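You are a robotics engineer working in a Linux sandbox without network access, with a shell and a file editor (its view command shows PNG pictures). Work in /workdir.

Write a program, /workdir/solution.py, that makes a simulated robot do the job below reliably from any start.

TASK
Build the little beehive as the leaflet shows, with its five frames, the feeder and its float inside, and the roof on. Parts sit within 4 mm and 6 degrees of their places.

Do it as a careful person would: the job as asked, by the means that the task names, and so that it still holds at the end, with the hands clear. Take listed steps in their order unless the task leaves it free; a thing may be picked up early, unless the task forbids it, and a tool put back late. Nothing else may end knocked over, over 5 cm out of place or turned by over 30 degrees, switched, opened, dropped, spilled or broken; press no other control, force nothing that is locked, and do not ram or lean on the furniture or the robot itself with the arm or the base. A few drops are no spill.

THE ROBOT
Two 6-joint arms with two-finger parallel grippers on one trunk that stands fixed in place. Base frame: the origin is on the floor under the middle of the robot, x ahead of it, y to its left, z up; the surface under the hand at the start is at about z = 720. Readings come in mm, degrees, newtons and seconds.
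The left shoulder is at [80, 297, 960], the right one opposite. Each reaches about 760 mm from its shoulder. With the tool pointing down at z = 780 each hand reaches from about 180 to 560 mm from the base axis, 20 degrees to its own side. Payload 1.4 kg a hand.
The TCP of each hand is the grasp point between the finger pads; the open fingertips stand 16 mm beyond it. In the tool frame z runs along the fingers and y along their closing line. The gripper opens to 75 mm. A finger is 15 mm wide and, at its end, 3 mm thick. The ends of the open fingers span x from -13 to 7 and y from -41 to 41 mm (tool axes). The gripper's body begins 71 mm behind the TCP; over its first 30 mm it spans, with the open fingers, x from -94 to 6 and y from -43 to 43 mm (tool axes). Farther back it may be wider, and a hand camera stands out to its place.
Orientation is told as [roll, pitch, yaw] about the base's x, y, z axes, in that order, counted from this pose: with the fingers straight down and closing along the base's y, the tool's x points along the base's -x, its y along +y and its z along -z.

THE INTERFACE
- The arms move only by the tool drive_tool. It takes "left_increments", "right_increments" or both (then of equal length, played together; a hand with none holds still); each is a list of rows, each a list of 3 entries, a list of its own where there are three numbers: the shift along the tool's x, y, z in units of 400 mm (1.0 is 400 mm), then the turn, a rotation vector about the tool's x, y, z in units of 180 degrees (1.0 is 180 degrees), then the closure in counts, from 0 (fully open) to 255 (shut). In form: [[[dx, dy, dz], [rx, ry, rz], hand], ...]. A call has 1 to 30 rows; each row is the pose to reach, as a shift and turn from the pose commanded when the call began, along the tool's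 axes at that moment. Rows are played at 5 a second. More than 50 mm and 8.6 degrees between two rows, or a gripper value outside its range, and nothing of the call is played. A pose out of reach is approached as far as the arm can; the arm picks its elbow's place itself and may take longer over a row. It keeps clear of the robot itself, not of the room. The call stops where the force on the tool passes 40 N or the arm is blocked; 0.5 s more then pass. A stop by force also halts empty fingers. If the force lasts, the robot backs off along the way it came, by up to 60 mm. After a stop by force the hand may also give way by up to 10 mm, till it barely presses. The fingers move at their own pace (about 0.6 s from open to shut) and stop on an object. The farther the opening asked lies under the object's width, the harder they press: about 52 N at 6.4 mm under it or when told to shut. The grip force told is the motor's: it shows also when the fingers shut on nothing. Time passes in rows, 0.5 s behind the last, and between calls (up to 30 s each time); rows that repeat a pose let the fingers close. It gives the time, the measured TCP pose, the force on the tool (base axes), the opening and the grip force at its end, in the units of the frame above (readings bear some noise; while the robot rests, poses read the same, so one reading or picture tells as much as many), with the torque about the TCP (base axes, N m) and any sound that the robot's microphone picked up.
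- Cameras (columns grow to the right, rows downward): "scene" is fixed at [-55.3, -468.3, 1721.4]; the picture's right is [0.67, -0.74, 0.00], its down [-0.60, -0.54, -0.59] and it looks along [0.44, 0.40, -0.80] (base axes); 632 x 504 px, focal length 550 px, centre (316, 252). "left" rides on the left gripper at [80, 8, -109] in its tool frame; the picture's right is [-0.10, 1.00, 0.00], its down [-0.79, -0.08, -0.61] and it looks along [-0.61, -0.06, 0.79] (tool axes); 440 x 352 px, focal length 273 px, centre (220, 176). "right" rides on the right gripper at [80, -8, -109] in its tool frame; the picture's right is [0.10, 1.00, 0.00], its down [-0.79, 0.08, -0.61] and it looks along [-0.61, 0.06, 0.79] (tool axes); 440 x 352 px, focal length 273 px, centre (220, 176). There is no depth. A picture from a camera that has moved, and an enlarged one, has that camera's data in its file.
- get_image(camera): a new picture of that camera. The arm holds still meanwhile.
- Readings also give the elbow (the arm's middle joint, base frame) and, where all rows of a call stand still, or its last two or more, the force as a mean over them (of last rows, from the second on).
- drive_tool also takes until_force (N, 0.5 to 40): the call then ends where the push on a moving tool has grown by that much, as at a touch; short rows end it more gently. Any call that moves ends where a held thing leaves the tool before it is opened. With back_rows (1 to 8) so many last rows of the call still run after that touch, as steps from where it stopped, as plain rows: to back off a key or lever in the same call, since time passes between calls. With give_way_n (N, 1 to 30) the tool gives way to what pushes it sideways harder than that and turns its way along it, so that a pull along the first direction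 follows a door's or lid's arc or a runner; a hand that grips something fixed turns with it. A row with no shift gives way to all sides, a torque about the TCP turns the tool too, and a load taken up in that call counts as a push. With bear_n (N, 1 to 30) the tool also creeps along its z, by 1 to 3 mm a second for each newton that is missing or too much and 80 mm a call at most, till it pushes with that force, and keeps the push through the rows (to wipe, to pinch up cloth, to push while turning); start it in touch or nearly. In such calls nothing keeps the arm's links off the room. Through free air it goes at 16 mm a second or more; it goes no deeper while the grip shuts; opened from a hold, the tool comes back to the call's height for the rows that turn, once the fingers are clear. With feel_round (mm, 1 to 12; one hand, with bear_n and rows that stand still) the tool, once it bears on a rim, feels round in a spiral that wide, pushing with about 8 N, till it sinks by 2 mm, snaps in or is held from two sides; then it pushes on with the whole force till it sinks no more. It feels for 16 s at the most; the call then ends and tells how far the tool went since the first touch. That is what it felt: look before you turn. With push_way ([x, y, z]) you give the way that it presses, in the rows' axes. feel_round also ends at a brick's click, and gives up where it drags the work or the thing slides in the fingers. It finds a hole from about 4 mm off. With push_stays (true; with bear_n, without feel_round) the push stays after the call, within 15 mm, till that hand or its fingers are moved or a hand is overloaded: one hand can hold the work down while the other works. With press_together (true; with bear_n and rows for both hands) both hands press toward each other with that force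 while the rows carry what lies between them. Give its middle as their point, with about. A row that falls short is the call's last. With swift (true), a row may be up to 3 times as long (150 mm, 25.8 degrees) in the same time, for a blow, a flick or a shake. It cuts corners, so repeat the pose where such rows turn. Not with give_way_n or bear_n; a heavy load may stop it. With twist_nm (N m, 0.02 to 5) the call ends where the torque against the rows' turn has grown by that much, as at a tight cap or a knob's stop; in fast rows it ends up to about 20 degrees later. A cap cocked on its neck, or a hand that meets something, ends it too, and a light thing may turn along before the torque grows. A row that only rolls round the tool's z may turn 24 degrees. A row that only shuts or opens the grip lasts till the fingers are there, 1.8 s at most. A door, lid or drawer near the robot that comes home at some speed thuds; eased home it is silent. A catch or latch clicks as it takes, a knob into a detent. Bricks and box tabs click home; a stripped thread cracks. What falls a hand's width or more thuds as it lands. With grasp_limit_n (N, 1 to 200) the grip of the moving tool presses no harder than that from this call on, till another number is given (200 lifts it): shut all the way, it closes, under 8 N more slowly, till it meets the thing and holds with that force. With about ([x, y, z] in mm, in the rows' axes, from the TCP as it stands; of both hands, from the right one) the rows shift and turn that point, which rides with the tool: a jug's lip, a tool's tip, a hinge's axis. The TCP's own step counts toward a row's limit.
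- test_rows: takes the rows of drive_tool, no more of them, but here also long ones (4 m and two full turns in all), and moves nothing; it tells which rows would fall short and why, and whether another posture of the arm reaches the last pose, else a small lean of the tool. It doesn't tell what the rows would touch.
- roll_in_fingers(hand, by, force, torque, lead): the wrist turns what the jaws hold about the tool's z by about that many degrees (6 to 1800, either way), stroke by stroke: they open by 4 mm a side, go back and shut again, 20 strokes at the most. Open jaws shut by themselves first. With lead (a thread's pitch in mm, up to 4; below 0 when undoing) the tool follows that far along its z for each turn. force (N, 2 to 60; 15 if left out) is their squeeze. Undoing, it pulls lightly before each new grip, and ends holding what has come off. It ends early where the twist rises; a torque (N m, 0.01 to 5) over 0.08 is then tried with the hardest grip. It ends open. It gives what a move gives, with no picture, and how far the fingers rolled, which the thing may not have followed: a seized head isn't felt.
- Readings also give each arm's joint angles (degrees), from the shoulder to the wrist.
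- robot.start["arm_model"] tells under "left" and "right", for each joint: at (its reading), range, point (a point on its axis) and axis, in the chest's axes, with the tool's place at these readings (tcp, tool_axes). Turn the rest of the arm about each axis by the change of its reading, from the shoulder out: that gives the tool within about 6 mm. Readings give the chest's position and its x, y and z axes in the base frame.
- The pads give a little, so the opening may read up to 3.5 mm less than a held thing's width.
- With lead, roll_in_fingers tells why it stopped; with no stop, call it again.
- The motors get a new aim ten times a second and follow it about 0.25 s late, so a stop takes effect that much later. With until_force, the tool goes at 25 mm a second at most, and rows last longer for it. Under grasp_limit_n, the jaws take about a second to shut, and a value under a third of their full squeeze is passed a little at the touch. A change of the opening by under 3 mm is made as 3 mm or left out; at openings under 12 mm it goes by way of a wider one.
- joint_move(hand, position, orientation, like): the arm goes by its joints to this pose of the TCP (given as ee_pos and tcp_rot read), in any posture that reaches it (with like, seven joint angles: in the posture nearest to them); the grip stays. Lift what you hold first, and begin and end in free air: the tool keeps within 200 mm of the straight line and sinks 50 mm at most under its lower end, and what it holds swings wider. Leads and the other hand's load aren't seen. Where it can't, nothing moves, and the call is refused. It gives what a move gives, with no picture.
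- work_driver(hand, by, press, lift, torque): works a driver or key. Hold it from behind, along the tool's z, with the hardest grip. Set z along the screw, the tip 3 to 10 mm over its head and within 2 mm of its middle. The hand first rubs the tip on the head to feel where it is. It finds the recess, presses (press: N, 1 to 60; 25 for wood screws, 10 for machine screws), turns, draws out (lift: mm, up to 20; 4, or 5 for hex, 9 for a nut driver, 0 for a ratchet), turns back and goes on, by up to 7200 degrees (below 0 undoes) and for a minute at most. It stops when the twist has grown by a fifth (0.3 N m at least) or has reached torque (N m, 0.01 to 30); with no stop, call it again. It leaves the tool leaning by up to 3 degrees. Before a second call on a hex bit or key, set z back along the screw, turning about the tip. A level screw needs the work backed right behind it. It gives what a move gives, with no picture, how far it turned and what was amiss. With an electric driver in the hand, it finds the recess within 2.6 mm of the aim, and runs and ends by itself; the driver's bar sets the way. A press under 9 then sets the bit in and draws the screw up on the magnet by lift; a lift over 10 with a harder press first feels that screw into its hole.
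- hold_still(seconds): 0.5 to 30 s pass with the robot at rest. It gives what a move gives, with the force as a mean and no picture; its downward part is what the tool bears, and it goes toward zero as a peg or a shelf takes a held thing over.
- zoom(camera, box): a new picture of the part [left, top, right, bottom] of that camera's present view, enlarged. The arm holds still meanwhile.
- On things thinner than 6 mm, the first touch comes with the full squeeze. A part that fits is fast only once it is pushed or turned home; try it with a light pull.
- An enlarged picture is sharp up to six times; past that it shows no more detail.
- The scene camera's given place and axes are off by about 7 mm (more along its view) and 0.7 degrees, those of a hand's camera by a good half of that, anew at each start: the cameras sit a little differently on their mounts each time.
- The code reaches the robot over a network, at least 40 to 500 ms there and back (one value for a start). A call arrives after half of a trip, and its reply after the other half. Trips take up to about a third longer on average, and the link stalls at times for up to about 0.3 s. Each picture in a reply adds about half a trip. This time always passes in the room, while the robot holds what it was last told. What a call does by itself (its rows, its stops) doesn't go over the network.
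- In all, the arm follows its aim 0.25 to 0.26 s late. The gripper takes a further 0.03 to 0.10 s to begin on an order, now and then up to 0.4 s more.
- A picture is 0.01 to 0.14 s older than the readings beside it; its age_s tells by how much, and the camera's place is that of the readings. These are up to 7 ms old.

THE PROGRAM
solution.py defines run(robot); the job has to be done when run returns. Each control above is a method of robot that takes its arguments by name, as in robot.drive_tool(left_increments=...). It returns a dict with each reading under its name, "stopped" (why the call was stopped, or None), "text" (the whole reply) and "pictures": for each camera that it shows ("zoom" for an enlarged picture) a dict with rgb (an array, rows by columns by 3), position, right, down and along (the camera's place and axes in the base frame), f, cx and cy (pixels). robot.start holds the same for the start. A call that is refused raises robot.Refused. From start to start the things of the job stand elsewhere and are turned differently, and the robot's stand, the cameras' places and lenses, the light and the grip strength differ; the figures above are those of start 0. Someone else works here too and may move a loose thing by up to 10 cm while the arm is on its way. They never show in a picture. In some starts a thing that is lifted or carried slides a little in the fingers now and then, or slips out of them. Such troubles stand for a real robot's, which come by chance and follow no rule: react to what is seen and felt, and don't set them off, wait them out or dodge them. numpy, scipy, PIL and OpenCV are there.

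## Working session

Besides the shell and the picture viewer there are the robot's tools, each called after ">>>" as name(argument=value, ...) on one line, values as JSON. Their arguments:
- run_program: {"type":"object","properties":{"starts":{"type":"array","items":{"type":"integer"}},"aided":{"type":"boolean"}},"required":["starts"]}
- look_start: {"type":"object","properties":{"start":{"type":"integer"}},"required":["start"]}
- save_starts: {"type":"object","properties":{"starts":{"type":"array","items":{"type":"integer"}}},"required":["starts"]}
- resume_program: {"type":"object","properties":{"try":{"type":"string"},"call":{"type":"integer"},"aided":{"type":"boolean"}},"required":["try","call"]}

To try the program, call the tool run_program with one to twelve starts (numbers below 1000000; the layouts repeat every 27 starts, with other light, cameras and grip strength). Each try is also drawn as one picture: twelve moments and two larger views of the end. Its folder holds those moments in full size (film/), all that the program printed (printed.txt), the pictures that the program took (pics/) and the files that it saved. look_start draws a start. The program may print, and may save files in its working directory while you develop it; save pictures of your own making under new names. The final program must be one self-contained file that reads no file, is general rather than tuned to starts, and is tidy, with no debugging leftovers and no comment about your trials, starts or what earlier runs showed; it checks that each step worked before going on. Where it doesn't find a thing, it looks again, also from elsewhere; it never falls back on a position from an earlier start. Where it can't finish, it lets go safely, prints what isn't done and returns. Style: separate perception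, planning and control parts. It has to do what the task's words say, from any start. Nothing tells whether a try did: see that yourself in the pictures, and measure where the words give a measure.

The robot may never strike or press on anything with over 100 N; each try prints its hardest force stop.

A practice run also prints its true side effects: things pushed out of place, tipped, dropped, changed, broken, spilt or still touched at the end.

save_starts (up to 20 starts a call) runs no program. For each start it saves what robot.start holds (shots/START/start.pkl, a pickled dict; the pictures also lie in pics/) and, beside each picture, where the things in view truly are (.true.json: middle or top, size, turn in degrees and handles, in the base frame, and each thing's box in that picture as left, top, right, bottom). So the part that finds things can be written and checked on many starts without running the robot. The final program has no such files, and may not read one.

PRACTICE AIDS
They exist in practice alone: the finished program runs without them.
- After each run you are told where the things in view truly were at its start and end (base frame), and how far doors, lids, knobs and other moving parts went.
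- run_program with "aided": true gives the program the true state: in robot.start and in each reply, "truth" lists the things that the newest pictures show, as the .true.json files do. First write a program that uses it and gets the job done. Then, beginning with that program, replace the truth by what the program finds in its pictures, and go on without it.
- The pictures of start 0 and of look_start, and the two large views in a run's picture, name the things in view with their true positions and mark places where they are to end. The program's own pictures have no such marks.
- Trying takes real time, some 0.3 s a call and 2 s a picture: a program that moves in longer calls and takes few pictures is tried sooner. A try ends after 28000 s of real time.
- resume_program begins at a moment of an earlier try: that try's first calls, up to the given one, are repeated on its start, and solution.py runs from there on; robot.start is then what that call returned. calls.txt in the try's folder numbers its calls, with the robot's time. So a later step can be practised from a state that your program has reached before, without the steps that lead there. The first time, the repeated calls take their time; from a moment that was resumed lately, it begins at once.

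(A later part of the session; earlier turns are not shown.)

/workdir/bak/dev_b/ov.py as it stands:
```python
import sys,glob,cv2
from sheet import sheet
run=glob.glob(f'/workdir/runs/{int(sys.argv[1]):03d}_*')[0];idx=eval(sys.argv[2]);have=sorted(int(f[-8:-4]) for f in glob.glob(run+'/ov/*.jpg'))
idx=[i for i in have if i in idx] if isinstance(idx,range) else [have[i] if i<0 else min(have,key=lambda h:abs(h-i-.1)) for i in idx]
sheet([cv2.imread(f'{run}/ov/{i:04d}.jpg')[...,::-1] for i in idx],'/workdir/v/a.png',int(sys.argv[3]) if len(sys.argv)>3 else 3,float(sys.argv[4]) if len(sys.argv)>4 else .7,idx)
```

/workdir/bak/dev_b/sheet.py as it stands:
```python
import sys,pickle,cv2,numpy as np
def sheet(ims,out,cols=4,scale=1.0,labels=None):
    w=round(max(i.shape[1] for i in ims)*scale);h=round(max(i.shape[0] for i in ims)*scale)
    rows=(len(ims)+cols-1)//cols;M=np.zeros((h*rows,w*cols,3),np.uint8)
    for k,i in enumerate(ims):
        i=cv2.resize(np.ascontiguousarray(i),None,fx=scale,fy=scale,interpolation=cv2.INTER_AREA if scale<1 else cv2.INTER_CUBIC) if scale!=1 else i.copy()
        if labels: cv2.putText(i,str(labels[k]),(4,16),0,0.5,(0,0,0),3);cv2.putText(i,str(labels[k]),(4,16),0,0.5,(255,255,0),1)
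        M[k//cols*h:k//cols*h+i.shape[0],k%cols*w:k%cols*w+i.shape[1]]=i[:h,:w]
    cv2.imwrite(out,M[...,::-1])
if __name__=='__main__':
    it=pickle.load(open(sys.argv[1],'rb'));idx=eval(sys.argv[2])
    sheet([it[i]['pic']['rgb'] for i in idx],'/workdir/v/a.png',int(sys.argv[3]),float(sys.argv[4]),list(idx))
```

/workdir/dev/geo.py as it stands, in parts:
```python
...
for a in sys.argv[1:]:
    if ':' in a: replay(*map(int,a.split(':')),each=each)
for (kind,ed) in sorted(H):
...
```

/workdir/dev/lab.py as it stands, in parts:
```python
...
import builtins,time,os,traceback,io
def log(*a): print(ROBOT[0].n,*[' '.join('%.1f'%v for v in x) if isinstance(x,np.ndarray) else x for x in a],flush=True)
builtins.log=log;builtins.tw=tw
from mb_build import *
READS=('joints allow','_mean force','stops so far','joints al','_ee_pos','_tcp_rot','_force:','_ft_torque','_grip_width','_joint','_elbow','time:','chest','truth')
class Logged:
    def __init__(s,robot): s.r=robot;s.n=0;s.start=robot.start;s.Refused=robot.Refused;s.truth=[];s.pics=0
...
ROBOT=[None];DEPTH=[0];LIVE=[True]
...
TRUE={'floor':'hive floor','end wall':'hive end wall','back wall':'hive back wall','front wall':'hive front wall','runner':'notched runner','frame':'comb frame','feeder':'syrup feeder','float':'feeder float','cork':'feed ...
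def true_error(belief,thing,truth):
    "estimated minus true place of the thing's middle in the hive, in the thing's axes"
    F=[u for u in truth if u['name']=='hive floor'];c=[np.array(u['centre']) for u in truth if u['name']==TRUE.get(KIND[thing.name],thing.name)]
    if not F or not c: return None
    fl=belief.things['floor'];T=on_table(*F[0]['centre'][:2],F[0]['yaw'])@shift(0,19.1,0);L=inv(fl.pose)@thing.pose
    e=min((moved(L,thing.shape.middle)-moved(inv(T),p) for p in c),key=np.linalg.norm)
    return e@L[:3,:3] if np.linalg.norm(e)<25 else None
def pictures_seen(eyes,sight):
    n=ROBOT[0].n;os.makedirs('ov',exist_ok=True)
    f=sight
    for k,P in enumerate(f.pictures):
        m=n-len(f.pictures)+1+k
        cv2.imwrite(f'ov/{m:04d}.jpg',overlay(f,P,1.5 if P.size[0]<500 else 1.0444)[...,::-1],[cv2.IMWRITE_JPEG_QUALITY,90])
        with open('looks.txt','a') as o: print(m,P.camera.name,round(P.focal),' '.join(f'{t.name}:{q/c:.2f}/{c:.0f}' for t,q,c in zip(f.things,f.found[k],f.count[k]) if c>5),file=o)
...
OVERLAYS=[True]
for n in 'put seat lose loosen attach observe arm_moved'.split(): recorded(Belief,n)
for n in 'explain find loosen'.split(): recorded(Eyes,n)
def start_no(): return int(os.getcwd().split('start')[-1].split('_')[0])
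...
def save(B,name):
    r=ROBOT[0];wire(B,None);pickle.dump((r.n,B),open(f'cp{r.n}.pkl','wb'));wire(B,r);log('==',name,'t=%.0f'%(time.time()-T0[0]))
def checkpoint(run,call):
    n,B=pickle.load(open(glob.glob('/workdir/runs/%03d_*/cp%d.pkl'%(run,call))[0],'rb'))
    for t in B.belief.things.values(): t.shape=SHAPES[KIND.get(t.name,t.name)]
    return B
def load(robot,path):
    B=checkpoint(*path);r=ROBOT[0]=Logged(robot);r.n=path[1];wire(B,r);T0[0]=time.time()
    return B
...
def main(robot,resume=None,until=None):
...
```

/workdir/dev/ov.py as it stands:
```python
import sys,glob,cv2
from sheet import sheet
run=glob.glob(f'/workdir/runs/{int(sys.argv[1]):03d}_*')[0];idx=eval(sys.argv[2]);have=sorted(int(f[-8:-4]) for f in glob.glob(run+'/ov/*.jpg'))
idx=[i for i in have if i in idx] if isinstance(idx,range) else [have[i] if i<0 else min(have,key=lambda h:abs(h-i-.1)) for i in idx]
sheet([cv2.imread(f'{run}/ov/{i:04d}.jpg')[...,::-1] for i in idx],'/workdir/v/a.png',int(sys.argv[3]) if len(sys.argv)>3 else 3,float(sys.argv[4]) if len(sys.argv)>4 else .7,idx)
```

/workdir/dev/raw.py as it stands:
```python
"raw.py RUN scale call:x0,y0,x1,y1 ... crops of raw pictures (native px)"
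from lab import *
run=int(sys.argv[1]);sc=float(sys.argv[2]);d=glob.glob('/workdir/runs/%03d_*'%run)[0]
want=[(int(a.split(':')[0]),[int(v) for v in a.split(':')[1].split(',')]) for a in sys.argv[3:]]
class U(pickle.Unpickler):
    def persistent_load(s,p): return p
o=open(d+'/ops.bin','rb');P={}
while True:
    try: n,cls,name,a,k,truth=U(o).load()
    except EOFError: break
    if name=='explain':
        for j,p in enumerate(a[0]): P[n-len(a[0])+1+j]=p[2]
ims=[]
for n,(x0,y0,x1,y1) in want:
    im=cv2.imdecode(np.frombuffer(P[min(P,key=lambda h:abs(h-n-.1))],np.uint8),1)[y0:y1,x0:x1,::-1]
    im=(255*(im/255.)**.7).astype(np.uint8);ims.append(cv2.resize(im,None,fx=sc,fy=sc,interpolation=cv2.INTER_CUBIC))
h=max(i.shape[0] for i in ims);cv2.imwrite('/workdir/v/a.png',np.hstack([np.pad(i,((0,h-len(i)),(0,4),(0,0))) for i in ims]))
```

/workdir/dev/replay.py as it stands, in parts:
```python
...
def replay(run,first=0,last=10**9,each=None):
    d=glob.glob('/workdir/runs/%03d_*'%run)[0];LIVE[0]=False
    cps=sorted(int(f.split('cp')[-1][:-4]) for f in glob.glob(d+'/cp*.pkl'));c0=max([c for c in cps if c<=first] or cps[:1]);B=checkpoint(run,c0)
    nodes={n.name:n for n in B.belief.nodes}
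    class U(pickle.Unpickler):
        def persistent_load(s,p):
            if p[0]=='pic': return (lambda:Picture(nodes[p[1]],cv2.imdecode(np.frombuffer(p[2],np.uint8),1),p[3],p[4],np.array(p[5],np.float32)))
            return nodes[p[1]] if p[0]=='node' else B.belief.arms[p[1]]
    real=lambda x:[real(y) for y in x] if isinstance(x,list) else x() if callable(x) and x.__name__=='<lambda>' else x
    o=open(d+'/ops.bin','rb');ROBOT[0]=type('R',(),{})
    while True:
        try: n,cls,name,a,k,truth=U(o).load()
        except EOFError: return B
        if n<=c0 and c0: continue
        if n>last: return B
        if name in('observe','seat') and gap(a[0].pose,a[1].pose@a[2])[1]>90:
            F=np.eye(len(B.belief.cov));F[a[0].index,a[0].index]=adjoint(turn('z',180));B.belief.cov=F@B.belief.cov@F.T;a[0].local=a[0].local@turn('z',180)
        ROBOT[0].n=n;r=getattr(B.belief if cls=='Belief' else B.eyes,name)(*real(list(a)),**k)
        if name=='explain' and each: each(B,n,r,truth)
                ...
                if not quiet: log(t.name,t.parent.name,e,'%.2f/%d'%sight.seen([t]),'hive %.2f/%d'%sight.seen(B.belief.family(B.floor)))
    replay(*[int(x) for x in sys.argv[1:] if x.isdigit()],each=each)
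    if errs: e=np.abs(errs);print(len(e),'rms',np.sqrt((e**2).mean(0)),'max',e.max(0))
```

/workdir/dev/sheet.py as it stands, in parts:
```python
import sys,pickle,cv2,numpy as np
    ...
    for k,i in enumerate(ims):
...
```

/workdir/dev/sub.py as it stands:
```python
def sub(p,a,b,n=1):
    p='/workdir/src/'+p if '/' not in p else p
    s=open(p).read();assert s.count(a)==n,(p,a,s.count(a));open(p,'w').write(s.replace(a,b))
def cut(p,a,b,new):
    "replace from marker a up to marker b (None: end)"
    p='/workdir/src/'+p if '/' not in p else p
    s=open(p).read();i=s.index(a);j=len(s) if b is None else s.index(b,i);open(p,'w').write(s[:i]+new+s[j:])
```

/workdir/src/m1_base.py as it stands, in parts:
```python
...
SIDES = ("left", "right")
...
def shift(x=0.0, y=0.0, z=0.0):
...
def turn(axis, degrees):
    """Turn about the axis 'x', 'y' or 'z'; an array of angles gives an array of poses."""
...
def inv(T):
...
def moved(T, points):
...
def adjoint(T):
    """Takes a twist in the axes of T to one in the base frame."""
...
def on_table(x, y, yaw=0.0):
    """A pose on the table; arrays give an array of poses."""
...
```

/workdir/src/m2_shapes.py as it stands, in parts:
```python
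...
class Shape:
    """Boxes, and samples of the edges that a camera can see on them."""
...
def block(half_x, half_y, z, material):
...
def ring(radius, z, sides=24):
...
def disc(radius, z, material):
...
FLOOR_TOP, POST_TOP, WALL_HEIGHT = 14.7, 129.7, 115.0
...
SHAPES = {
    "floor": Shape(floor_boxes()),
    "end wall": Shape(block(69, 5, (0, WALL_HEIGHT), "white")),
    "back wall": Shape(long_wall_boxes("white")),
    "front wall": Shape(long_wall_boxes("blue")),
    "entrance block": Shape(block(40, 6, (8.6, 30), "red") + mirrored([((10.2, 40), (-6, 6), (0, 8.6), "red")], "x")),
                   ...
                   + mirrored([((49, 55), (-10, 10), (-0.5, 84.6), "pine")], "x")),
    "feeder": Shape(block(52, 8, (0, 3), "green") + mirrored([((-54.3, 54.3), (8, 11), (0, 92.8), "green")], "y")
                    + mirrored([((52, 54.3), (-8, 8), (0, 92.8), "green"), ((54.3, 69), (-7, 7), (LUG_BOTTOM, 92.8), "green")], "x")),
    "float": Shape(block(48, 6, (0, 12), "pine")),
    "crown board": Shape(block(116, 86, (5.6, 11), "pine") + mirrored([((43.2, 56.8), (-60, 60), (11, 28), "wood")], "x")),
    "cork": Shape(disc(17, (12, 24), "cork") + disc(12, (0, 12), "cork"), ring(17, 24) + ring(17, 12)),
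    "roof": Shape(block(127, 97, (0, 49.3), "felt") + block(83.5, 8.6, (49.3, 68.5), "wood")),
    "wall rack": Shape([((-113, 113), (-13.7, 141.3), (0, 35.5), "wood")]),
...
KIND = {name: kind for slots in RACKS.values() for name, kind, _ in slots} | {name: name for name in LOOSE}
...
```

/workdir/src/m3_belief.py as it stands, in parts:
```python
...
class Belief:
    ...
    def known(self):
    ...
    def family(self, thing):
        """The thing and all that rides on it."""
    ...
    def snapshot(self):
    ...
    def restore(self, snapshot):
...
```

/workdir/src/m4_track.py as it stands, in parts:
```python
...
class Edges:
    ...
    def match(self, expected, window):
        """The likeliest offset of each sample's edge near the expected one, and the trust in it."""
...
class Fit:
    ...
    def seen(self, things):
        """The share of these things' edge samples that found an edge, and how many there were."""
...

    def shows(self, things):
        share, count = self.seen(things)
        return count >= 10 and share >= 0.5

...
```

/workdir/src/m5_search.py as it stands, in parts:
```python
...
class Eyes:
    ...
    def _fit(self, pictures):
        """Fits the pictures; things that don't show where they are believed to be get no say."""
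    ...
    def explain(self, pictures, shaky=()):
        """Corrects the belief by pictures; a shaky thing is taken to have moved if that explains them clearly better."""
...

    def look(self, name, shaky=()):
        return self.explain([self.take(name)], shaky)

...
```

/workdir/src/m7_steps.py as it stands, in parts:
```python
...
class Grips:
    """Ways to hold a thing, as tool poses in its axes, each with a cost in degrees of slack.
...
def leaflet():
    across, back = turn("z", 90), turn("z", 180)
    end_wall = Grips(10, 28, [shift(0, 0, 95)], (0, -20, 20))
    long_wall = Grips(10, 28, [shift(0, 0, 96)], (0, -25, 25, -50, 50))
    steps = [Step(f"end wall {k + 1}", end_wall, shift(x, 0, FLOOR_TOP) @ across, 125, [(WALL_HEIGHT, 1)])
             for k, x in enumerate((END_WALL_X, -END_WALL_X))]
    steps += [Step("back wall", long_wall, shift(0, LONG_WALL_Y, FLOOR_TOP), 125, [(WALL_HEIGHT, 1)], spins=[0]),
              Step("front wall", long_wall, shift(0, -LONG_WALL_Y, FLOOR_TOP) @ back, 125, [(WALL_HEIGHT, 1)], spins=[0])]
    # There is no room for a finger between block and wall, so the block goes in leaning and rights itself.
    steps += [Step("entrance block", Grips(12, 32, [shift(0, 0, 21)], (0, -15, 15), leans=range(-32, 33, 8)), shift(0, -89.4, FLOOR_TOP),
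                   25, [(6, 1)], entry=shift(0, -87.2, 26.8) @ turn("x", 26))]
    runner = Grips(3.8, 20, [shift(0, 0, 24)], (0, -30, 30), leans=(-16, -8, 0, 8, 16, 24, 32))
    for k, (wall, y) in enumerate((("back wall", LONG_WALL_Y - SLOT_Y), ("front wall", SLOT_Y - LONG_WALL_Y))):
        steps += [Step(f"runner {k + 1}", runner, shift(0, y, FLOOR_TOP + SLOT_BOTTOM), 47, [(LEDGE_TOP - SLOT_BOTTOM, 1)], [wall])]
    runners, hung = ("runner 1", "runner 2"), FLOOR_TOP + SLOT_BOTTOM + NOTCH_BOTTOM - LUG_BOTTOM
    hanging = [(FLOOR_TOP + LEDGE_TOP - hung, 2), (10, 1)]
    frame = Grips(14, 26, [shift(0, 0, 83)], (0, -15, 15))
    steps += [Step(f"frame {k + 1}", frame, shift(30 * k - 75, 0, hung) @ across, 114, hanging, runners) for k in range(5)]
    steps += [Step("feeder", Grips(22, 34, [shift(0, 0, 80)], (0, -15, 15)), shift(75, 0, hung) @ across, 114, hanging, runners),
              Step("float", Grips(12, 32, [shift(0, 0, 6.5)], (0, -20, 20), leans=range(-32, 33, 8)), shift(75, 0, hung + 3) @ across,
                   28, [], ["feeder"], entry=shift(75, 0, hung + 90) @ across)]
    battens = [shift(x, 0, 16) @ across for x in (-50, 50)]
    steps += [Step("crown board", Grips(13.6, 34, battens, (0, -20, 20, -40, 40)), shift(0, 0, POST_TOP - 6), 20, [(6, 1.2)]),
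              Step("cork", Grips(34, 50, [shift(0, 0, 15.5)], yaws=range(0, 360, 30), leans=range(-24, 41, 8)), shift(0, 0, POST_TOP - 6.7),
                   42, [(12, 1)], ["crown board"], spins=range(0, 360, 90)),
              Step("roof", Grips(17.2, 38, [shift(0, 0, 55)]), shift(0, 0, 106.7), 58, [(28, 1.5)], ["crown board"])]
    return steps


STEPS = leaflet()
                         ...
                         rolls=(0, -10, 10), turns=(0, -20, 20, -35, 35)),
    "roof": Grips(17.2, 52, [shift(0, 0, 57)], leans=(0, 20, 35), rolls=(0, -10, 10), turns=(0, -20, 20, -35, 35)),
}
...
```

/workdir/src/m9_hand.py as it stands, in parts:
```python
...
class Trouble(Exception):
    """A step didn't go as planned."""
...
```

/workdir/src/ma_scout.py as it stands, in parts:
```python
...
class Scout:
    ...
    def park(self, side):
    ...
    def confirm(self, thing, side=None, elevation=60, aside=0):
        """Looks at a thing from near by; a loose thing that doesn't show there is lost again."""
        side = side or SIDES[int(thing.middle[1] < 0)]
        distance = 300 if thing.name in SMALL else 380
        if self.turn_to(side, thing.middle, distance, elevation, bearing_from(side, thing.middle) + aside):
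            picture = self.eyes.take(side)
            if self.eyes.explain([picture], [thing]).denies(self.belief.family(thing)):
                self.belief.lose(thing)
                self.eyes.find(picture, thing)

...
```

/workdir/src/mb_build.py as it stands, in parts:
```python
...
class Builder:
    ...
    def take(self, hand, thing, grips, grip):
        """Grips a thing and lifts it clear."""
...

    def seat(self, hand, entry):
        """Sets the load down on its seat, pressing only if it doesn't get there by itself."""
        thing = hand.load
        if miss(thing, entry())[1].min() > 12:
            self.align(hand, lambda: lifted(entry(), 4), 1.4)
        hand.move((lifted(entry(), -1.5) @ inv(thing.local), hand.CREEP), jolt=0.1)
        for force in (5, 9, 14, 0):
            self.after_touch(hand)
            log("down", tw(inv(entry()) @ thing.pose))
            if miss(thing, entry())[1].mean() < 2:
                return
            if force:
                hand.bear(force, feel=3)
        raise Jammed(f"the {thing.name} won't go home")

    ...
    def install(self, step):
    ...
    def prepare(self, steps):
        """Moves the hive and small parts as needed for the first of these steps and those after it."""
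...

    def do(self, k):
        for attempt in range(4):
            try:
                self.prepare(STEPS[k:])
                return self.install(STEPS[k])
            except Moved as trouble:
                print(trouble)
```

View /workdir/v/a.png

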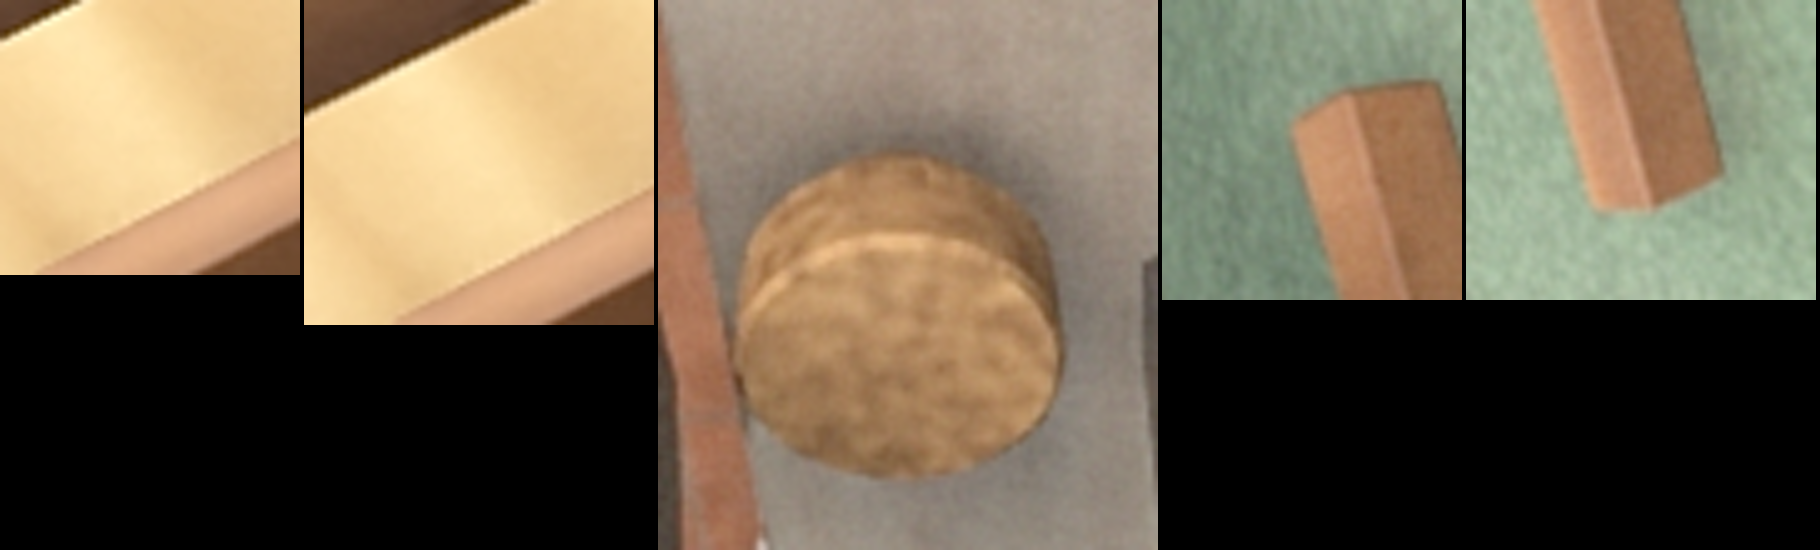

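```bash
cd /workdir/dev; cat > scan.py <<'E'
"scan(run,first,last,kind,variants): mean support of a kind for shape variants"
from replay import *
def scan(run,first,last,kind,make,values):
    os.chdir('/tmp')
    for v in values:
        SHAPES[kind]=make(*v);acc=[];zs=[]
        def each(B,n,s,truth):
            T=[t for t in B.belief.known() if KIND.get(t.name)==kind];a,c=s.seen(T);acc.append((a*c,c))
            for t in T:
                e=true_error(B.belief,t,truth)
                if e is not None and s.seen([t])[1]>20: zs.append(e)
        replay(run,first,last,each=each);a,c=np.sum(acc,0);print(kind,v,'%.3f/%d'%(a/c,c),np.mean(zs,0) if zs else '',flush=True)
E
cat > /tmp/t.py <<'E'
import sys;sys.path.insert(0,'/workdir/dev')
from scan import *
scan(22,544,567,'cork',lambda r,a,b:Shape(disc(r,(a,b),"cork")+disc(12,(0,a),"cork"),ring(r,b)+ring(r,a)),[(17,12,24),(17,10,24),(17,9,24),(16.6,10,23.7),(16.6,11,23.7),(16.3,10,23.5)])
E
cat > /tmp/u.py <<'E'
import sys;sys.path.insert(0,'/workdir/dev')
from scan import *
scan(22,571,608,'roof',lambda l,w,h,t:Shape(block(127,97,(0,h),"felt")+block(l,w,(h,t),"wood")),[(83.5,8.6,49.3,68.5),(87,9,49.3,68.5),(90,9,49.3,68.5),(90,9,50,68),(90,9,48.5,68),(90,9,49.3,67.7)])
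E
OMP_NUM_THREADS=1 python3 /tmp/t.py & OMP_NUM_THREADS=1 python3 /tmp/u.py; wait
```

```text
cork (17, 12, 24) 0.872/255 [-0.51  0.21 -1.14]
roof (83.5, 8.6, 49.3, 68.5) 0.763/4192 [-0.77  0.82 -0.37]
cork (17, 10, 24) 0.849/252 [-0.59 -0.47 -0.76]
roof (87, 9, 49.3, 68.5) 0.830/4325 [-1.46  1.15 -0.2 ]
cork (17, 9, 24) 0.791/248 [-0.7  -0.54 -0.61]
cork (16.6, 10, 23.7) 0.855/259 [-0.52  0.1  -0.5 ]
roof (90, 9, 49.3, 68.5) 0.848/4351 [-0.67  0.29 -0.86]
cork (16.6, 11, 23.7) 0.857/253 [-0.46  0.38 -0.77]
roof (90, 9, 50, 68) 0.842/4356 [-0.75  0.28 -1.3 ]
cork (16.3, 10, 23.5) 0.851/254 [-0.47  0.37 -0.47]
roof (90, 9, 48.5, 68) 0.849/4340 [-0.6   0.48 -0.58]
roof (90, 9, 49.3, 67.7) 0.850/4350 [-0.67  0.4  -1.06]
```

```bash
cd /workdir/dev; python3 - <<'E'
from sub import *
sub('m2_shapes.py','block(127, 97, (0, 49.3), "felt") + block(83.5, 8.6, (49.3, 68.5), "wood")','block(127, 97, (0, 48.5), "felt") + block(90, 9, (48.5, 68), "wood")')
sub('m2_shapes.py','(5.6, 11), "pine")','(5.2, 11.2), "pine")')
sub('m2_shapes.py','(-60, 60), (11, 28)','(-60, 60), (11.2, 28)')
sub('m2_shapes.py','Shape(disc(17, (12, 24), "cork") + disc(12, (0, 12), "cork"), ring(17, 24) + ring(17, 12))','Shape(disc(17, (11, 24), "cork") + disc(12, (0, 11), "cork"), ring(16.8, 23.9) + ring(16.8, 11.3))')
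sub('m7_steps.py','shift(0, 0, POST_TOP - 6), 20, [(6, 1.2)]','shift(0, 0, POST_TOP - 5), 20, [(5, 1.2)]')
sub('m7_steps.py','shift(0, 0, POST_TOP - 6.7)','shift(0, 0, POST_TOP - 4.2)')
sub('m7_steps.py','42, [(12, 1)]','40, [(10, 1)]')
sub('m7_steps.py','Grips(17.2, 38, [shift(0, 0, 55)]), shift(0, 0, 106.7), 58, [(28, 1.5)]','Grips(18, 38, [shift(0, 0, 54)]), shift(0, 0, 112.5), 52, [(23, 1.5)]')
sub('m7_steps.py','Grips(17.2, 52','Grips(18, 52')
sub('m7_steps.py','shift(75, 0, hung + 3) @ across','shift(75, 0, hung + 4) @ across')
sub('m2_shapes.py','block(52, 8, (0, 3), "green")','block(52, 8, (0, 4), "green")')
sub('m3_belief.py','''    def seat(self''','''    def reverse(self, thing):
        """The thing is the other way round."""
        F = np.eye(len(self.cov))
        F[thing.index, thing.index] = adjoint(turn("z", 180))
        self.cov, thing.local = F @ self.cov @ F.T, thing.local @ turn("z", 180)

    def seat(self''')
sub('m4_track.py','''    def shows(self''','''    def evidence(self, things):
        """Edges found count for these things' poses, edges missed against them."""
        share, count = self.seen(things)
        return (share - 0.55) * count

    def shows(self''')
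sub('m5_search.py','''    def look(self, name''','''    def settle_front(self, picture, thing):
        """Turns a nearly symmetric thing round if the picture suits that better."""
        before, results = self.belief.snapshot(), []
        for _ in range(2):
            trial = self.belief.snapshot()
            results.append(self._fit([picture]).evidence([thing]))
            self.belief.restore(trial)
            self.belief.reverse(thing)
        self.belief.restore(before)
        log("front", np.array(results))
        if results[1] > results[0] + 5:
            self.belief.reverse(thing)

    def look(self, name''')
sub('ma_scout.py','''            picture = self.eyes.take(side)
''','''            picture = self.eyes.take(side)
            if self.belief.family(thing) == [self.belief.things["floor"]]:
                self.eyes.settle_front(picture, thing)
''')
cut('mb_build.py','    def do(self',None,'''    def do(self, k):
        for attempt in range(4):
            try:
                self.prepare(STEPS[k:])
                return self.install(STEPS[k])
            except Moved as trouble:
                print(trouble)
        raise Trouble("gave up")
''')
L='/workdir/dev/lab.py'
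sub(L,"def log(*a): print(ROBOT[0].n,*[' '.join('%.1f'%v for v in x) if isinstance(x,np.ndarray) else x for x in a],flush=True)",
"""def log(*a):
    with open('log.txt' if LIVE[0] else '/dev/stdout','a') as o: print(ROBOT[0].n,*[' '.join('%.1f'%v for v in x) if isinstance(x,np.ndarray) else x for x in a],file=o)""")
sub(L,"builtins.log=log;builtins.tw=tw\nfrom mb_build import *","builtins.log=log;builtins.tw=tw\nfrom mb_build import *\nimport mb_build\nmb_build.print=lambda *a:(log('PRINT',*a),builtins.print(ROBOT[0].n,*a))")
sub(L,"'put seat lose loosen attach observe arm_moved'","'put seat lose loosen attach observe arm_moved reverse'")
sub(L,"'explain find loosen'","'explain find loosen settle_front'")
sub(L,"        B.do(k)\n","""        try: B.do(k)
        except Exception as e:
            log(traceback.format_exc());print(ROBOT[0].n,'FAILED',s.name,repr(e));save(B,'failed')
            for c in ('scene','left','right'): B.eyes.explain([B.eyes.take(c)])
            return
        log('TRUE',s.name,true_place(B,s,ROBOT[0].truth))
    for side in SIDES: B.scout.park(side)
    print('done')
""")
sub(L,"def pictures_seen","""def true_place(B,s,truth):
    "true offset of a part from its place, in the hive's axes"
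    F=[u for u in truth if u['name']=='hive floor'];c=[u for u in truth if u['name']==TRUE.get(KIND[s.name],s.name)]
    if not F or not c: return None
    T=on_table(*F[0]['centre'][:2],F[0]['yaw'])@shift(0,19.1,0);m=moved(s.place,SHAPES[KIND[s.name]].middle)
    u=min(c,key=lambda u:np.linalg.norm(moved(inv(T),u['centre'])-m))
    return np.r_[moved(inv(T),u['centre'])-m,(u['yaw']-F[0]['yaw']+45)%90-45,u['tilt']]
def pictures_seen""")
E
cat > ../solution.py <<'E'
import sys; sys.path.insert(0,'/workdir/dev')
from lab import *
def run(robot): main(robot)
E
OMP_NUM_THREADS=1 python3 replay.py 22 444 500 q
```

```text
11 rms [1.09 0.24 0.42] max [1.5  0.43 0.74]
```

>>> run_program(starts=[0,1,3,4], aided=true)

```text
start 0: the program ran to its end; ended at 901 s after 667 calls; force stops 0; side effects: none; picture: runs/023_start0/film.png
truly, at the start (base frame, mm): hive floor middle [484.0, 206.0, 785.0], turned 179.0 degrees; hive end wall middle [475.0, 543.0, 785.0], turned -90.0 degrees; hive front wall middle [475.0, 499.0, 785.0], turned 0.0 degrees; hive back wall middle [475.0, 446.0, 785.0], turned 0.0 degrees; notched runner middle [475.0, 403.0, 743.0], turned 0.0 degrees; notched runner middle [475.0, 370.0, 743.0], turned 0.0 degrees; comb frame middle [505.0, 28.0, 774.0], turned -90.0 degrees; comb frame middle [505.0, -12.0, 774.0], turned -90.0 degrees; comb frame middle [505.0, -52.0, 774.0], turned -90.0 degrees; comb frame middle [505.0, -92.0, 774.0], turned -90.0 degrees; comb frame middle [505.0, -132.0, 774.0], turned -90.0 degrees; syrup feeder middle [505.0, -172.0, 774.0], turned -90.0 degrees; feeder float middle [348.0, -11.0, 726.0], turned -3.0 degrees; entrance block middle [309.0, 352.0, 735.0], turned -97.0 degrees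; crown board middle [557.0, 755.0, 734.0], turned 158.0 degrees; feed hole cork middle [317.0, 80.0, 732.0], turned 24.0 degrees
truly, at the end (base frame, mm): hive floor middle [337.0, 182.0, 785.0], turned -151.0 degrees; hive end wall middle [253.0, 115.0, 792.0], turned -151.0 degrees; hive front wall middle [314.0, 227.0, 792.0], turned 29.0 degrees; hive back wall middle [381.0, 105.0, 792.0], turned -151.0 degrees; entrance block middle [304.0, 243.0, 750.0], turned -151.0 degrees; crown board middle [348.0, 166.0, 859.0], turned 29.0 degrees; feed hole cork middle [348.0, 166.0, 858.0], turned 135.0 degrees; hive roof middle [348.0, 167.0, 867.0], turned -151.0 degrees
done

start 1: the program ran to its end; ended at 878 s after 683 calls; force stops 0; side effects: none; picture: runs/023_start1/film.png
truly, at the start (base frame, mm): hive floor middle [475.0, 43.0, 785.0], turned -81.0 degrees; hive end wall middle [525.0, 430.0, 785.0], turned -90.0 degrees; hive end wall middle [525.0, 393.0, 785.0], turned -90.0 degrees; hive front wall middle [525.0, 349.0, 785.0], turned 0.0 degrees; hive back wall middle [525.0, 296.0, 785.0], turned 0.0 degrees; notched runner middle [525.0, 253.0, 743.0], turned 0.0 degrees; notched runner middle [525.0, 220.0, 743.0], turned 0.0 degrees; comb frame middle [555.0, -122.0, 774.0], turned -90.0 degrees; comb frame middle [555.0, -162.0, 774.0], turned -90.0 degrees; comb frame middle [555.0, -202.0, 774.0], turned -90.0 degrees; comb frame middle [555.0, -242.0, 774.0], turned -90.0 degrees; comb frame middle [555.0, -282.0, 774.0], turned -90.0 degrees; syrup feeder middle [555.0, -322.0, 774.0], turned -90.0 degrees; feeder float middle [355.0, -189.0, 726.0], turned -141.0 degrees; entrance block middle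 [338.0, 241.0, 735.0], turned 118.0 degrees; crown board middle [493.0, 624.0, 734.0], turned -132.0 degrees
truly, at the end (base frame, mm): hive floor middle [420.0, 74.0, 785.0], turned 177.0 degrees; hive end wall middle [313.0, 60.0, 792.0], turned 176.0 degrees; hive back wall middle [417.0, -15.0, 792.0], turned 177.0 degrees; comb frame middle [435.0, 54.0, 794.0], turned -3.0 degrees; comb frame middle [406.0, 57.0, 794.0], turned -3.0 degrees; crown board middle [420.0, 54.0, 859.0], turned 177.0 degrees; feed hole cork middle [420.0, 54.0, 858.0], turned 135.0 degrees; hive roof middle [421.0, 55.0, 867.0], turned -3.0 degrees
done

start 3: the program ran to its end; ended at 859 s after 600 calls; force stops 0; side effects: none; picture: runs/023_start3/film.png
truly, at the start (base frame, mm): hive floor middle [409.0, 161.0, 785.0], turned 170.0 degrees; hive end wall middle [425.0, 530.0, 785.0], turned -90.0 degrees; hive end wall middle [425.0, 493.0, 785.0], turned -90.0 degrees; hive front wall middle [425.0, 450.0, 785.0], turned 0.0 degrees; hive back wall middle [425.0, 397.0, 785.0], turned 0.0 degrees; notched runner middle [425.0, 353.0, 743.0], turned 0.0 degrees; notched runner middle [425.0, 320.0, 743.0], turned 0.0 degrees; comb frame middle [455.0, -22.0, 774.0], turned -90.0 degrees; comb frame middle [455.0, -62.0, 774.0], turned -90.0 degrees; comb frame middle [455.0, -102.0, 774.0], turned -90.0 degrees; comb frame middle [455.0, -142.0, 774.0], turned -90.0 degrees; comb frame middle [455.0, -182.0, 774.0], turned -90.0 degrees; syrup feeder middle [455.0, -222.0, 774.0], turned -90.0 degrees; feeder float middle [278.0, -261.0, 726.0], turned 108.0 degrees; entrance block middle [230.0, 275.0, 735.0], turned 112.0 degrees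; crown board middle [573.0, 744.0, 734.0], turned -155.0 degrees
truly, at the end (base frame, mm): hive floor middle [340.0, 130.0, 785.0], turned -152.0 degrees; hive end wall middle [256.0, 62.0, 792.0], turned -152.0 degrees; hive back wall middle [380.0, 51.0, 792.0], turned -152.0 degrees; comb frame middle [362.0, 118.0, 794.0], turned -152.0 degrees; crown board middle [348.0, 112.0, 859.0], turned 28.0 degrees; feed hole cork middle [224.0, -64.0, 732.0], turned 98.0 degrees; hive roof middle [471.0, -437.0, 754.0], turned -20.0 degrees
597 FAILED cork Trouble("the fingers didn't shut on the cork")

start 4: the program ran to its end; ended at 999 s after 692 calls; force stops 0; side effects: hv roof is still touched; picture: runs/023_start4/film.png
truly, at the start (base frame, mm): hive floor middle [420.0, 146.0, 785.0], turned -95.0 degrees; hive end wall middle [425.0, 530.0, 785.0], turned -90.0 degrees; hive end wall middle [425.0, 493.0, 785.0], turned -90.0 degrees; hive front wall middle [425.0, 450.0, 785.0], turned 0.0 degrees; hive back wall middle [425.0, 397.0, 785.0], turned 0.0 degrees; notched runner middle [425.0, 353.0, 743.0], turned 0.0 degrees; notched runner middle [425.0, 320.0, 743.0], turned 0.0 degrees; comb frame middle [455.0, -22.0, 774.0], turned -90.0 degrees; comb frame middle [455.0, -62.0, 774.0], turned -90.0 degrees; comb frame middle [455.0, -102.0, 774.0], turned -90.0 degrees; comb frame middle [455.0, -142.0, 774.0], turned -90.0 degrees; comb frame middle [455.0, -182.0, 774.0], turned -90.0 degrees; syrup feeder middle [455.0, -222.0, 774.0], turned -90.0 degrees; feeder float middle [279.0, -66.0, 726.0], turned 123.0 degrees; entrance block middle [241.0, 377.0, 735.0], turned -153.0 degrees; crown board middle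 [478.0, 719.0, 734.0], turned 161.0 degrees
truly, at the end (base frame, mm): hive floor middle [420.0, 149.0, 785.0], turned -95.0 degrees; hive end wall middle [432.0, 41.0, 792.0], turned -95.0 degrees; hive front wall middle [370.0, 152.0, 792.0], turned 85.0 degrees; entrance block middle [295.0, 148.0, 726.0], turned 85.0 degrees; crown board middle [447.0, 144.0, 859.0], turned 85.0 degrees; feed hole cork middle [447.0, 145.0, 858.0], turned -159.0 degrees; hive roof middle [453.0, -422.0, 785.0], turned -167.0 degrees; bee smoker middle [765.0, -325.0, 840.0], turned -75.0 degrees
539 the feeder has caught on something
689 FAILED roof Trouble('no clear way for the right hand')
```

```bash
cd /workdir; cat > dev/sum.py <<'E'
"sum.py RUN [starts]: notable lines of a run's logs"
import sys,glob,re
for d in sorted(glob.glob('/workdir/runs/%03d_*'%int(sys.argv[1]))):
    if sys.argv[2:] and d.split('start')[-1] not in sys.argv[2:]: continue
    print('##',d[14:]);T=[]
    for l in open(d+'/log.txt'):
        w=l.split()
        if len(w)<2: continue
        if w[1]=='TRUE':
            n=[x for x in w[2:] if re.match(r'-?\d+\.\d',x)];v=list(map(float,n))
            if not v or sum(x*x for x in v[:3])**.5>2.6 or abs(v[3])>2 or v[4]>2: T.append(' '.join(w[2:]))
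        elif w[1] in('moved','PRINT','!!','felt','site','survey','NOTE') or (w[1]=='front' and float(w[3])>float(w[2])-15): print(l.rstrip()[:150])
    print('off:',' | '.join(T))
E
python3 dev/sum.py 23
```

```text
## 023_start0
46 survey floor 4/0; wall rack 4/-0; runner rack 4/-0; frame rack 3/-0; crown board 5/-0; entrance block 4/0; float 3/0; cork 3/-21;
46 site 10 352.4 157.8 -150.8660310987132 ['cork']
277 !!  ['the left tool went since the first touch: [1.7, 0.7, -4.2]']
279 felt 0.8 0.7 -0.1 1.1 0.1 0.3
557 !!  ['heard: thud']
560 site 1 401.4 140.0 -154.3102731053214 []
off: runner 2 -0.1 1.7 0.1 0.0 6.0 | frame 2 -1.5 2.1 1.3 0.0 0.0 | cork None | roof None
## 023_start1
49 survey floor 4/0; wall rack 3/-0; runner rack 3/-0; frame rack 4/-0; crown board 2/-1; entrance block 4/-0; float 4/-1;
49 site 3 460.7 58.2 -80.9629750199715 []
181 site 11 441.1 13.9 176.72527275887734 []
315 site 2 448.8 20.1 170.64955886049108 []
585 site 1 458.0 13.9 172.47211563602772 []
off: entrance block -0.5 3.2 0.3 0.0 0.0 | runner 1 -2.8 -2.1 0.1 0.0 6.0 | runner 2 -1.3 2.2 0.1 0.0 6.0 | float -2.8 -2.3 0.6 0.0 0.0 | crown board -1.0 0.9 -2.3 0.0 0.0 | cork None | roof None
## 023_start3
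36 front 66.6 55.9
49 survey floor 5/-0; wall rack 5/-0; runner rack 5/-0; frame rack 5/-0; crown board 5/0; entrance block 5/-0; float 7/0;
49 site 5 340.7 110.9 -150.02485867898483 []
536 site 1 392.2 74.2 -156.66079910697937 []
589 !!  ["left hand out of reach, approached as far as the arm can: row 1 (row 1: the arm would meet the robot's body; short by 11.0 mm and 0.0 degree
591 !!  ["left hand out of reach, approached as far as the arm can: row 1 (row 1: the arm would meet the robot's body; short by 12.0 mm and 1.0 degree
593 !!  ["left hand out of reach, approached as far as the arm can: row 1 (row 1: the arm would meet the robot's body; short by 11.0 mm and 1.0 degree
off: runner 2 1.6 1.3 0.1 0.0 6.0 | crown board 1.4 0.5 -2.3 0.0 0.0
## 023_start4
54 front 76.6 64.2
59 survey floor 6/0; wall rack 7/0; runner rack 6/0; frame rack 6/0; crown board 9/1; entrance block 6/0; float 3/1;
59 site 2 420.8 148.9 -94.59640830981171 []
247 !!  ['the left tool went since the first touch: [1.0, 0.7, -5.0]']
249 felt -3.1 1.3 -1.4 2.8 3.8 -1.5
539 !! stopped in row 3 (right hand): the force on the tool changed by as much as was asked; the commanded pose now l []
539 PRINT the feeder has caught on something
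589 !!  ['heard: thud']
592 site 1 527.5 148.1 -96.52009175341917 []
650 !! stopped in row 1 (left hand): it sank and bears again, or is held from two sides; the commanded pose is now th ['the left tool went since the f
656 site 1 528.8 146.6 -96.8378734391837 []
off: entrance block 12.0 -55.1 -23.7 0.0 90.0 | runner 1 1.9 -1.9 0.1 0.0 6.0 | crown board 1.2 1.1 -2.3 0.0 0.0 | cork 1.6 8.1 0.5 26.0 0.0
```

```bash
cd /workdir/dev; python3 - <<'E'
from sub import *
sub('/workdir/dev/replay.py',"d=glob.glob('/workdir/runs/%03d_*'%run)[0];","d=folder(run);")
sub('/workdir/dev/lab.py',"glob.glob('/workdir/runs/%03d_*/cp%d.pkl'%(run,call))[0]","folder(run)+'/cp%d.pkl'%call")
sub('/workdir/dev/lab.py',"def checkpoint(","""def folder(run):
    "run: 23 or '23.4' (run.start)"
    a=str(run).split('.');return sorted(glob.glob('/workdir/runs/%03d_start%s'%(int(a[0]),a[1] if a[1:] else '*')))[0]
def checkpoint(""")
sub('/workdir/dev/replay.py',"replay(*[int(x) for x in sys.argv[1:] if x.isdigit()],each=each)","replay(sys.argv[1],*[int(x) for x in sys.argv[2:] if x.isdigit()],each=each)")
sub('/workdir/dev/raw.py',"run=int(sys.argv[1]);sc=float(sys.argv[2]);d=glob.glob('/workdir/runs/%03d_*'%run)[0]","sc=float(sys.argv[2]);d=folder(sys.argv[1])")
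sub('/workdir/dev/geo.py',"replay(*map(int,a.split(':')),each=each)","replay(a.split(':')[0],*map(int,a.split(':')[1:]),each=each)")
sub('/workdir/dev/ov.py',"run=glob.glob(f'/workdir/runs/{int(sys.argv[1]):03d}_*')[0];","a=sys.argv[1].split('.');run=glob.glob('/workdir/runs/%03d_start%s'%(int(a[0]),a[1] if a[1:] else '*'))[0];")
sub('/workdir/dev/lab.py',"m=moved(s.place,SHAPES[KIND[s.name]].middle)","m=moved(s.place,(0,0,14) if s.name=='crown board' else SHAPES[KIND[s.name]].middle)")
E
cat > tl.py <<'E'
"tl.py RUN word [first last] [base]: true poses (hive axes) of things whose name has the word, when they change"
from lab import *
class U(pickle.Unpickler):
    def persistent_load(s,p): return None
def truths(run):
    o=open(folder(run)+'/ops.bin','rb')
    while True:
        try: n,cls,name,a,k,truth=U(o).load()
        except EOFError: return
        if truth: yield n,truth
if __name__=='__main__':
  for run in sys.argv[1].split(','):
    lim=[int(x) for x in sys.argv[3:] if x.isdigit()] or [0,10**9];last=[];F=None;out=[];base='base' in sys.argv
    for n,truth in truths(run):
        F=([u for u in truth if u['name']=='hive floor'] or [F])[0]
        if not lim[0]<=n<=lim[1] or F is None: continue
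        T=np.eye(4) if base else on_table(*F['centre'][:2],F['yaw'])@shift(0,19.1,0)
        for u in truth:
            p=moved(inv(T),u['centre'])
            if sys.argv[2] in u['name'] and (base or np.abs(p[:2]).max()<200):
                v=np.r_[p,(u['yaw']-(0 if base else F['yaw'])+90)%180-90,u['tilt']];near=[k for k,w in enumerate(last) if np.linalg.norm(w[:3]-p)<12]
                if near and np.abs(last[near[0]]-v).max()<1.6: continue
                if near: last[near[0]]=v
                else: last.append(v)
                out.append('%d:(%.0f %.0f %.0f y%.0f t%.0f)'%(n,*v))
    print(run,*out)
E
python3 tl.py 23.0,23.1,23.3,23.4,22 runner; grep -A9 "plan runner" ../runs/023_start1/log.txt | cut -c1-90;  grep -A9 "plan entrance" ../runs/023_start4/log.txt | cut -c1-90; python3 tl.py 23.4 block;python3 tl.py 23.4 crown;  python3 tl.py 23.0,23.1,23.3,23.4 float 450 700
```

```text
23.0 3:(12 -183 23 y1 t0) 261:(4 66 150 y-1 t1) 264:(-2 66 121 y0 t1) 276:(-1 65 113 y0 t2) 279:(-2 64 108 y0 t0) 299:(2 -63 150 y-1 t1) 302:(-1 -63 121 y0 t0) 305:(-1 -63 110 y0 t0) 308:(-1 -63 108 y0 t0) 312:(-0 -63 108 y0 t6) 312:(-1 62 108 y0 t6) 416:(-1 64 108 y0 t4) 419:(-0 65 108 y0 t2) 423:(-1 -63 108 y0 t0) 423:(-1 62 108 y0 t5) 456:(-1 -63 108 y0 t2) 460:(-1 -64 108 y0 t0)
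23.1 3:(-200 63 23 y81 t0) 3:(-167 58 23 y81 t0) 61:(-184 89 23 y80 t0) 61:(-151 84 23 y80 t0) 96:(-186 86 23 y81 t0) 96:(-153 81 23 y81 t0) 194:(-118 -195 23 y-3 t0) 194:(-117 -162 23 y-3 t0) 272:(-116 -162 60 y-3 t0) 276:(1 65 150 y0 t1) 279:(-2 64 120 y0 t0) 282:(-2 64 110 y0 t0) 285:(-2 64 108 y0 t0) 289:(-118 -197 23 y-3 t0) 289:(-3 62 108 y0 t6) 298:(-117 -197 58 y-3 t1) 302:(2 -62 150 y0 t1) 305:(-0 -63 122 y0 t0) 308:(-0 -64 111 y0 t0) 311:(-0 -63 108 y0 t0) 315:(-1 -62 108 y0 t6) 315:(-3 64 108 y0 t0) 366:(-1 64 108 y0 t2) 401:(-1 64 108 y0 t0) 407:(-2 -62 108 y0 t4) 407:(-1 64 108 y0 t2) 411:(-1 64 108 y0 t0) 448:(-2 -63 108 y0 t2) 477:(-2 -63 108 y0 t0)
23.3 3:(12 -178 23 y10 t0) 64:(-180 -177 23 y-28 t0) 64:(-165 -148 23 y-28 t0) 249:(-166 -150 61 y-28 t0) 253:(2 63 150 y0 t0) 256:(1 63 122 y0 t1) 259:(-0 64 111 y0 t2) 262:(-0 64 108 y0 t0) 275:(-180 -179 61 y-28 t0) 279:(5 -64 150 y0 t0) 282:(2 -64 121 y0 t0) 285:(1 -64 111 y0 t0) 288:(0 -63 108 y0 t0) 292:(2 -63 108 y0 t6) 292:(2 63 108 y0 t6) 359:(1 64 108 y0 t3) 363:(1 -64 108 y0 t1) 363:(1 63 108 y0 t6) 397:(2 -63 108 y0 t3) 397:(1 64 108 y0 t4) 401:(1 -64 108 y0 t0) 475:(0 -63 108 y0 t3) 475:(1 64 108 y0 t0) 536:(1 -64 108 y0 t1) 578:(0 -63 108 y0 t3)
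23.4 3:(-174 -29 23 y-85 t0) 72:(-172 -28 23 y-85 t0) 249:(-171 -30 23 y-85 t0) 264:(-170 -30 59 y-85 t1) 268:(-0 63 152 y0 t0) 271:(2 63 122 y0 t0) 274:(2 63 111 y0 t0) 277:(2 63 108 y0 t0) 281:(2 62 108 y0 t6) 294:(-0 -64 152 y0 t1) 297:(2 -65 122 y0 t1) 300:(1 -63 122 y0 t1) 303:(-0 -64 111 y0 t1) 306:(1 -64 108 y0 t1) 310:(2 63 108 y0 t0) 348:(1 -63 108 y0 t3) 352:(1 -63 108 y0 t1) 387:(1 -63 108 y0 t4) 391:(1 -63 108 y0 t1) 429:(1 -63 108 y0 t4) 433:(1 -64 108 y0 t0) 433:(2 63 108 y0 t3) 467:(1 -63 108 y0 t4) 467:(2 64 108 y0 t0) 471:(1 -63 108 y0 t0) 471:(2 63 108 y0 t2) 512:(1 -63 108 y0 t2) 512:(2 63 108 y0 t0) 516:(1 -63 108 y0 t0)
22 447:(-0 -64 108 y0 t1) 447:(1 63 108 y0 t5) 487:(2 64 108 y0 t3) 617:(2 64 108 y0 t1) 691:(-2 -64 108 y0 t0)
261 plan runner 1 left 6
269 reach runner 1 -1.1 -1.2 -0.3 0.4 0.1 -0.3
272 in hand 2.4 0.7 0.1 0.2 0.2 1.1 0.0
279 align -0.8 -0.6 -0.4 0.2 0.1 0.0 0.29
282 pushed -0.5 -0.1 1.8 0.2 -0.1 0.1
285 down 0.4 0.2 0.3 0.1 -0.5 0.1
289 placed 1.8 0.6 0.1 -3.4 -0.1 0.1 0.72/178
289 TRUE runner 1 -2.8 -2.1 0.1 0.0 6.0
289 == runner 2 t=428
289 plan runner 2 left 4
295 reach runner 2 -0.2 -0.8 -0.5 0.1 0.1 0.0
298 in hand 2.4 0.2 0.2 0.0 0.2 1.1 0.2
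305 align -0.0 -0.4 1.7 -0.1 -0.1 -0.0 0.20
308 pushed -0.1 -0.3 2.7 -0.2 -0.0 0.0
311 down 0.2 -0.4 -0.5 -0.2 0.2 -0.0
315 placed 1.1 -0.8 -0.1 3.8 -0.0 -0.1 0.80/178
315 TRUE runner 2 -1.3 2.2 0.1 0.0 6.0
315 == frame 1 t=458
315 site 2 448.8 20.1 170.64955886049108 []
224 plan entrance block left 39
230 reach entrance block -0.1 -0.1 -0.6 0.2 -0.1 -0.1
233 in hand 11.3 0.2 -0.1 -0.0 0.0 -0.3 -0.0
240 align 1.0 0.0 -0.9 -0.1 -0.3 -0.0 1.73
243 align 0.3 -0.5 -1.5 -0.1 -0.5 -0.0 1.58
246 pushed -3.3 2.6 2.6 0.7 1.8 -0.6
247 !!  ['the left tool went since the first touch: [1.0, 0.7, -5.0]']
249 felt -3.1 1.3 -1.4 2.8 3.8 -1.5
255 placed -0.5 0.9 0.1 0.5 0.1 -0.7 0.14/79
255 TRUE entrance block 12.0 -55.1 -23.7 0.0 90.0
23.4 237:(2 -105 58 y0 t26) 240:(2 -94 49 y1 t26) 246:(-2 -94 45 y1 t27) 249:(-2 -95 42 y2 t30) 255:(12 -145 6 y0 t90)
23.4 610:(-0 -3 151 y0 t1) 613:(0 -1 146 y0 t0) 619:(0 1 139 y0 t0) 646:(1 3 139 y0 t0) 649:(3 8 139 y0 t0)
23.0 450:(84 156 6 y-32 t0) 549:(85 155 41 y-32 t0) 553:(75 -1 148 y0 t1) 556:(74 -1 126 y0 t0) 560:(74 -2 38 y1 t0)
23.1 578:(73 1 148 y-1 t1) 581:(74 -0 124 y0 t0) 585:(72 -2 38 y0 t0)
23.3 526:(76 -2 150 y1 t0) 529:(76 -2 126 y1 t1) 532:(76 -0 124 y1 t1) 536:(76 -0 38 y1 t0)
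23.4 585:(75 2 149 y0 t0) 588:(75 3 125 y0 t0) 592:(75 2 38 y0 t0)
```

```bash
cd /workdir/dev; sed -n '/plan cork/,$p' ../runs/023_start4/log.txt | cut -c1-100 | head -24; python3 tl.py 23.4 cork 600 700; OMP_NUM_THREADS=1 python3 ov.py 23.4 "[242,243,246,639,640,646]" 3 0.7
```

```text
626 plan cork left 89
633 reach cork -0.7 1.1 0.8 -0.2 0.2 -0.4
636 in hand 32.4 -1.5 0.1 1.9 0.2 -0.4 -0.1
643 align 0.4 -0.2 -0.6 0.5 0.1 0.3 0.55
646 pushed -0.2 -0.2 6.7 0.3 0.4 0.3
649 down -0.7 -1.3 6.2 -1.4 0.4 0.4
650 !! stopped in row 1 (left hand): it sank and bears again, or is held from two sides; the command
652 down 0.1 2.8 1.1 -0.2 0.2 0.2
656 placed -0.8 -0.5 0.1 -0.5 0.1 0.1 0.81/48
656 TRUE cork 1.6 8.1 0.5 26.0 0.0
656 == roof t=1049
656 site 1 528.8 146.6 -96.8378734391837 []
663 reach roof 1.6 -0.4 -1.4 0.2 0.0 -0.1
665 reach roof -0.8 0.8 -0.5 0.1 -0.1 -0.1
668 in hand 17.8 0.3 0.7 0.1 0.3 -0.1 0.2
674 plan roof right 15
682 reach roof 1.5 -0.9 -1.6 0.2 -0.2 0.1
684 reach roof -1.7 0.4 -0.2 0.0 -0.1 -0.1
686 reach roof -1.0 1.0 -0.3 -0.1 -0.1 -0.1
689 in hand 17.8 -0.6 0.5 -0.0 0.0 0.3 0.3
689 Traceback (most recent call last):
  File "/workdir/dev/lab.py", line 92, in main
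    try: B.do(k)
         ~~~~^^^
23.4 640:(1 3 172 y-65 t2) 643:(0 2 151 y-64 t5) 646:(1 4 146 y-64 t6) 649:(2 10 146 y-64 t8) 652:(2 8 140 y-64 t5) 656:(2 8 138 y-64 t0)
```

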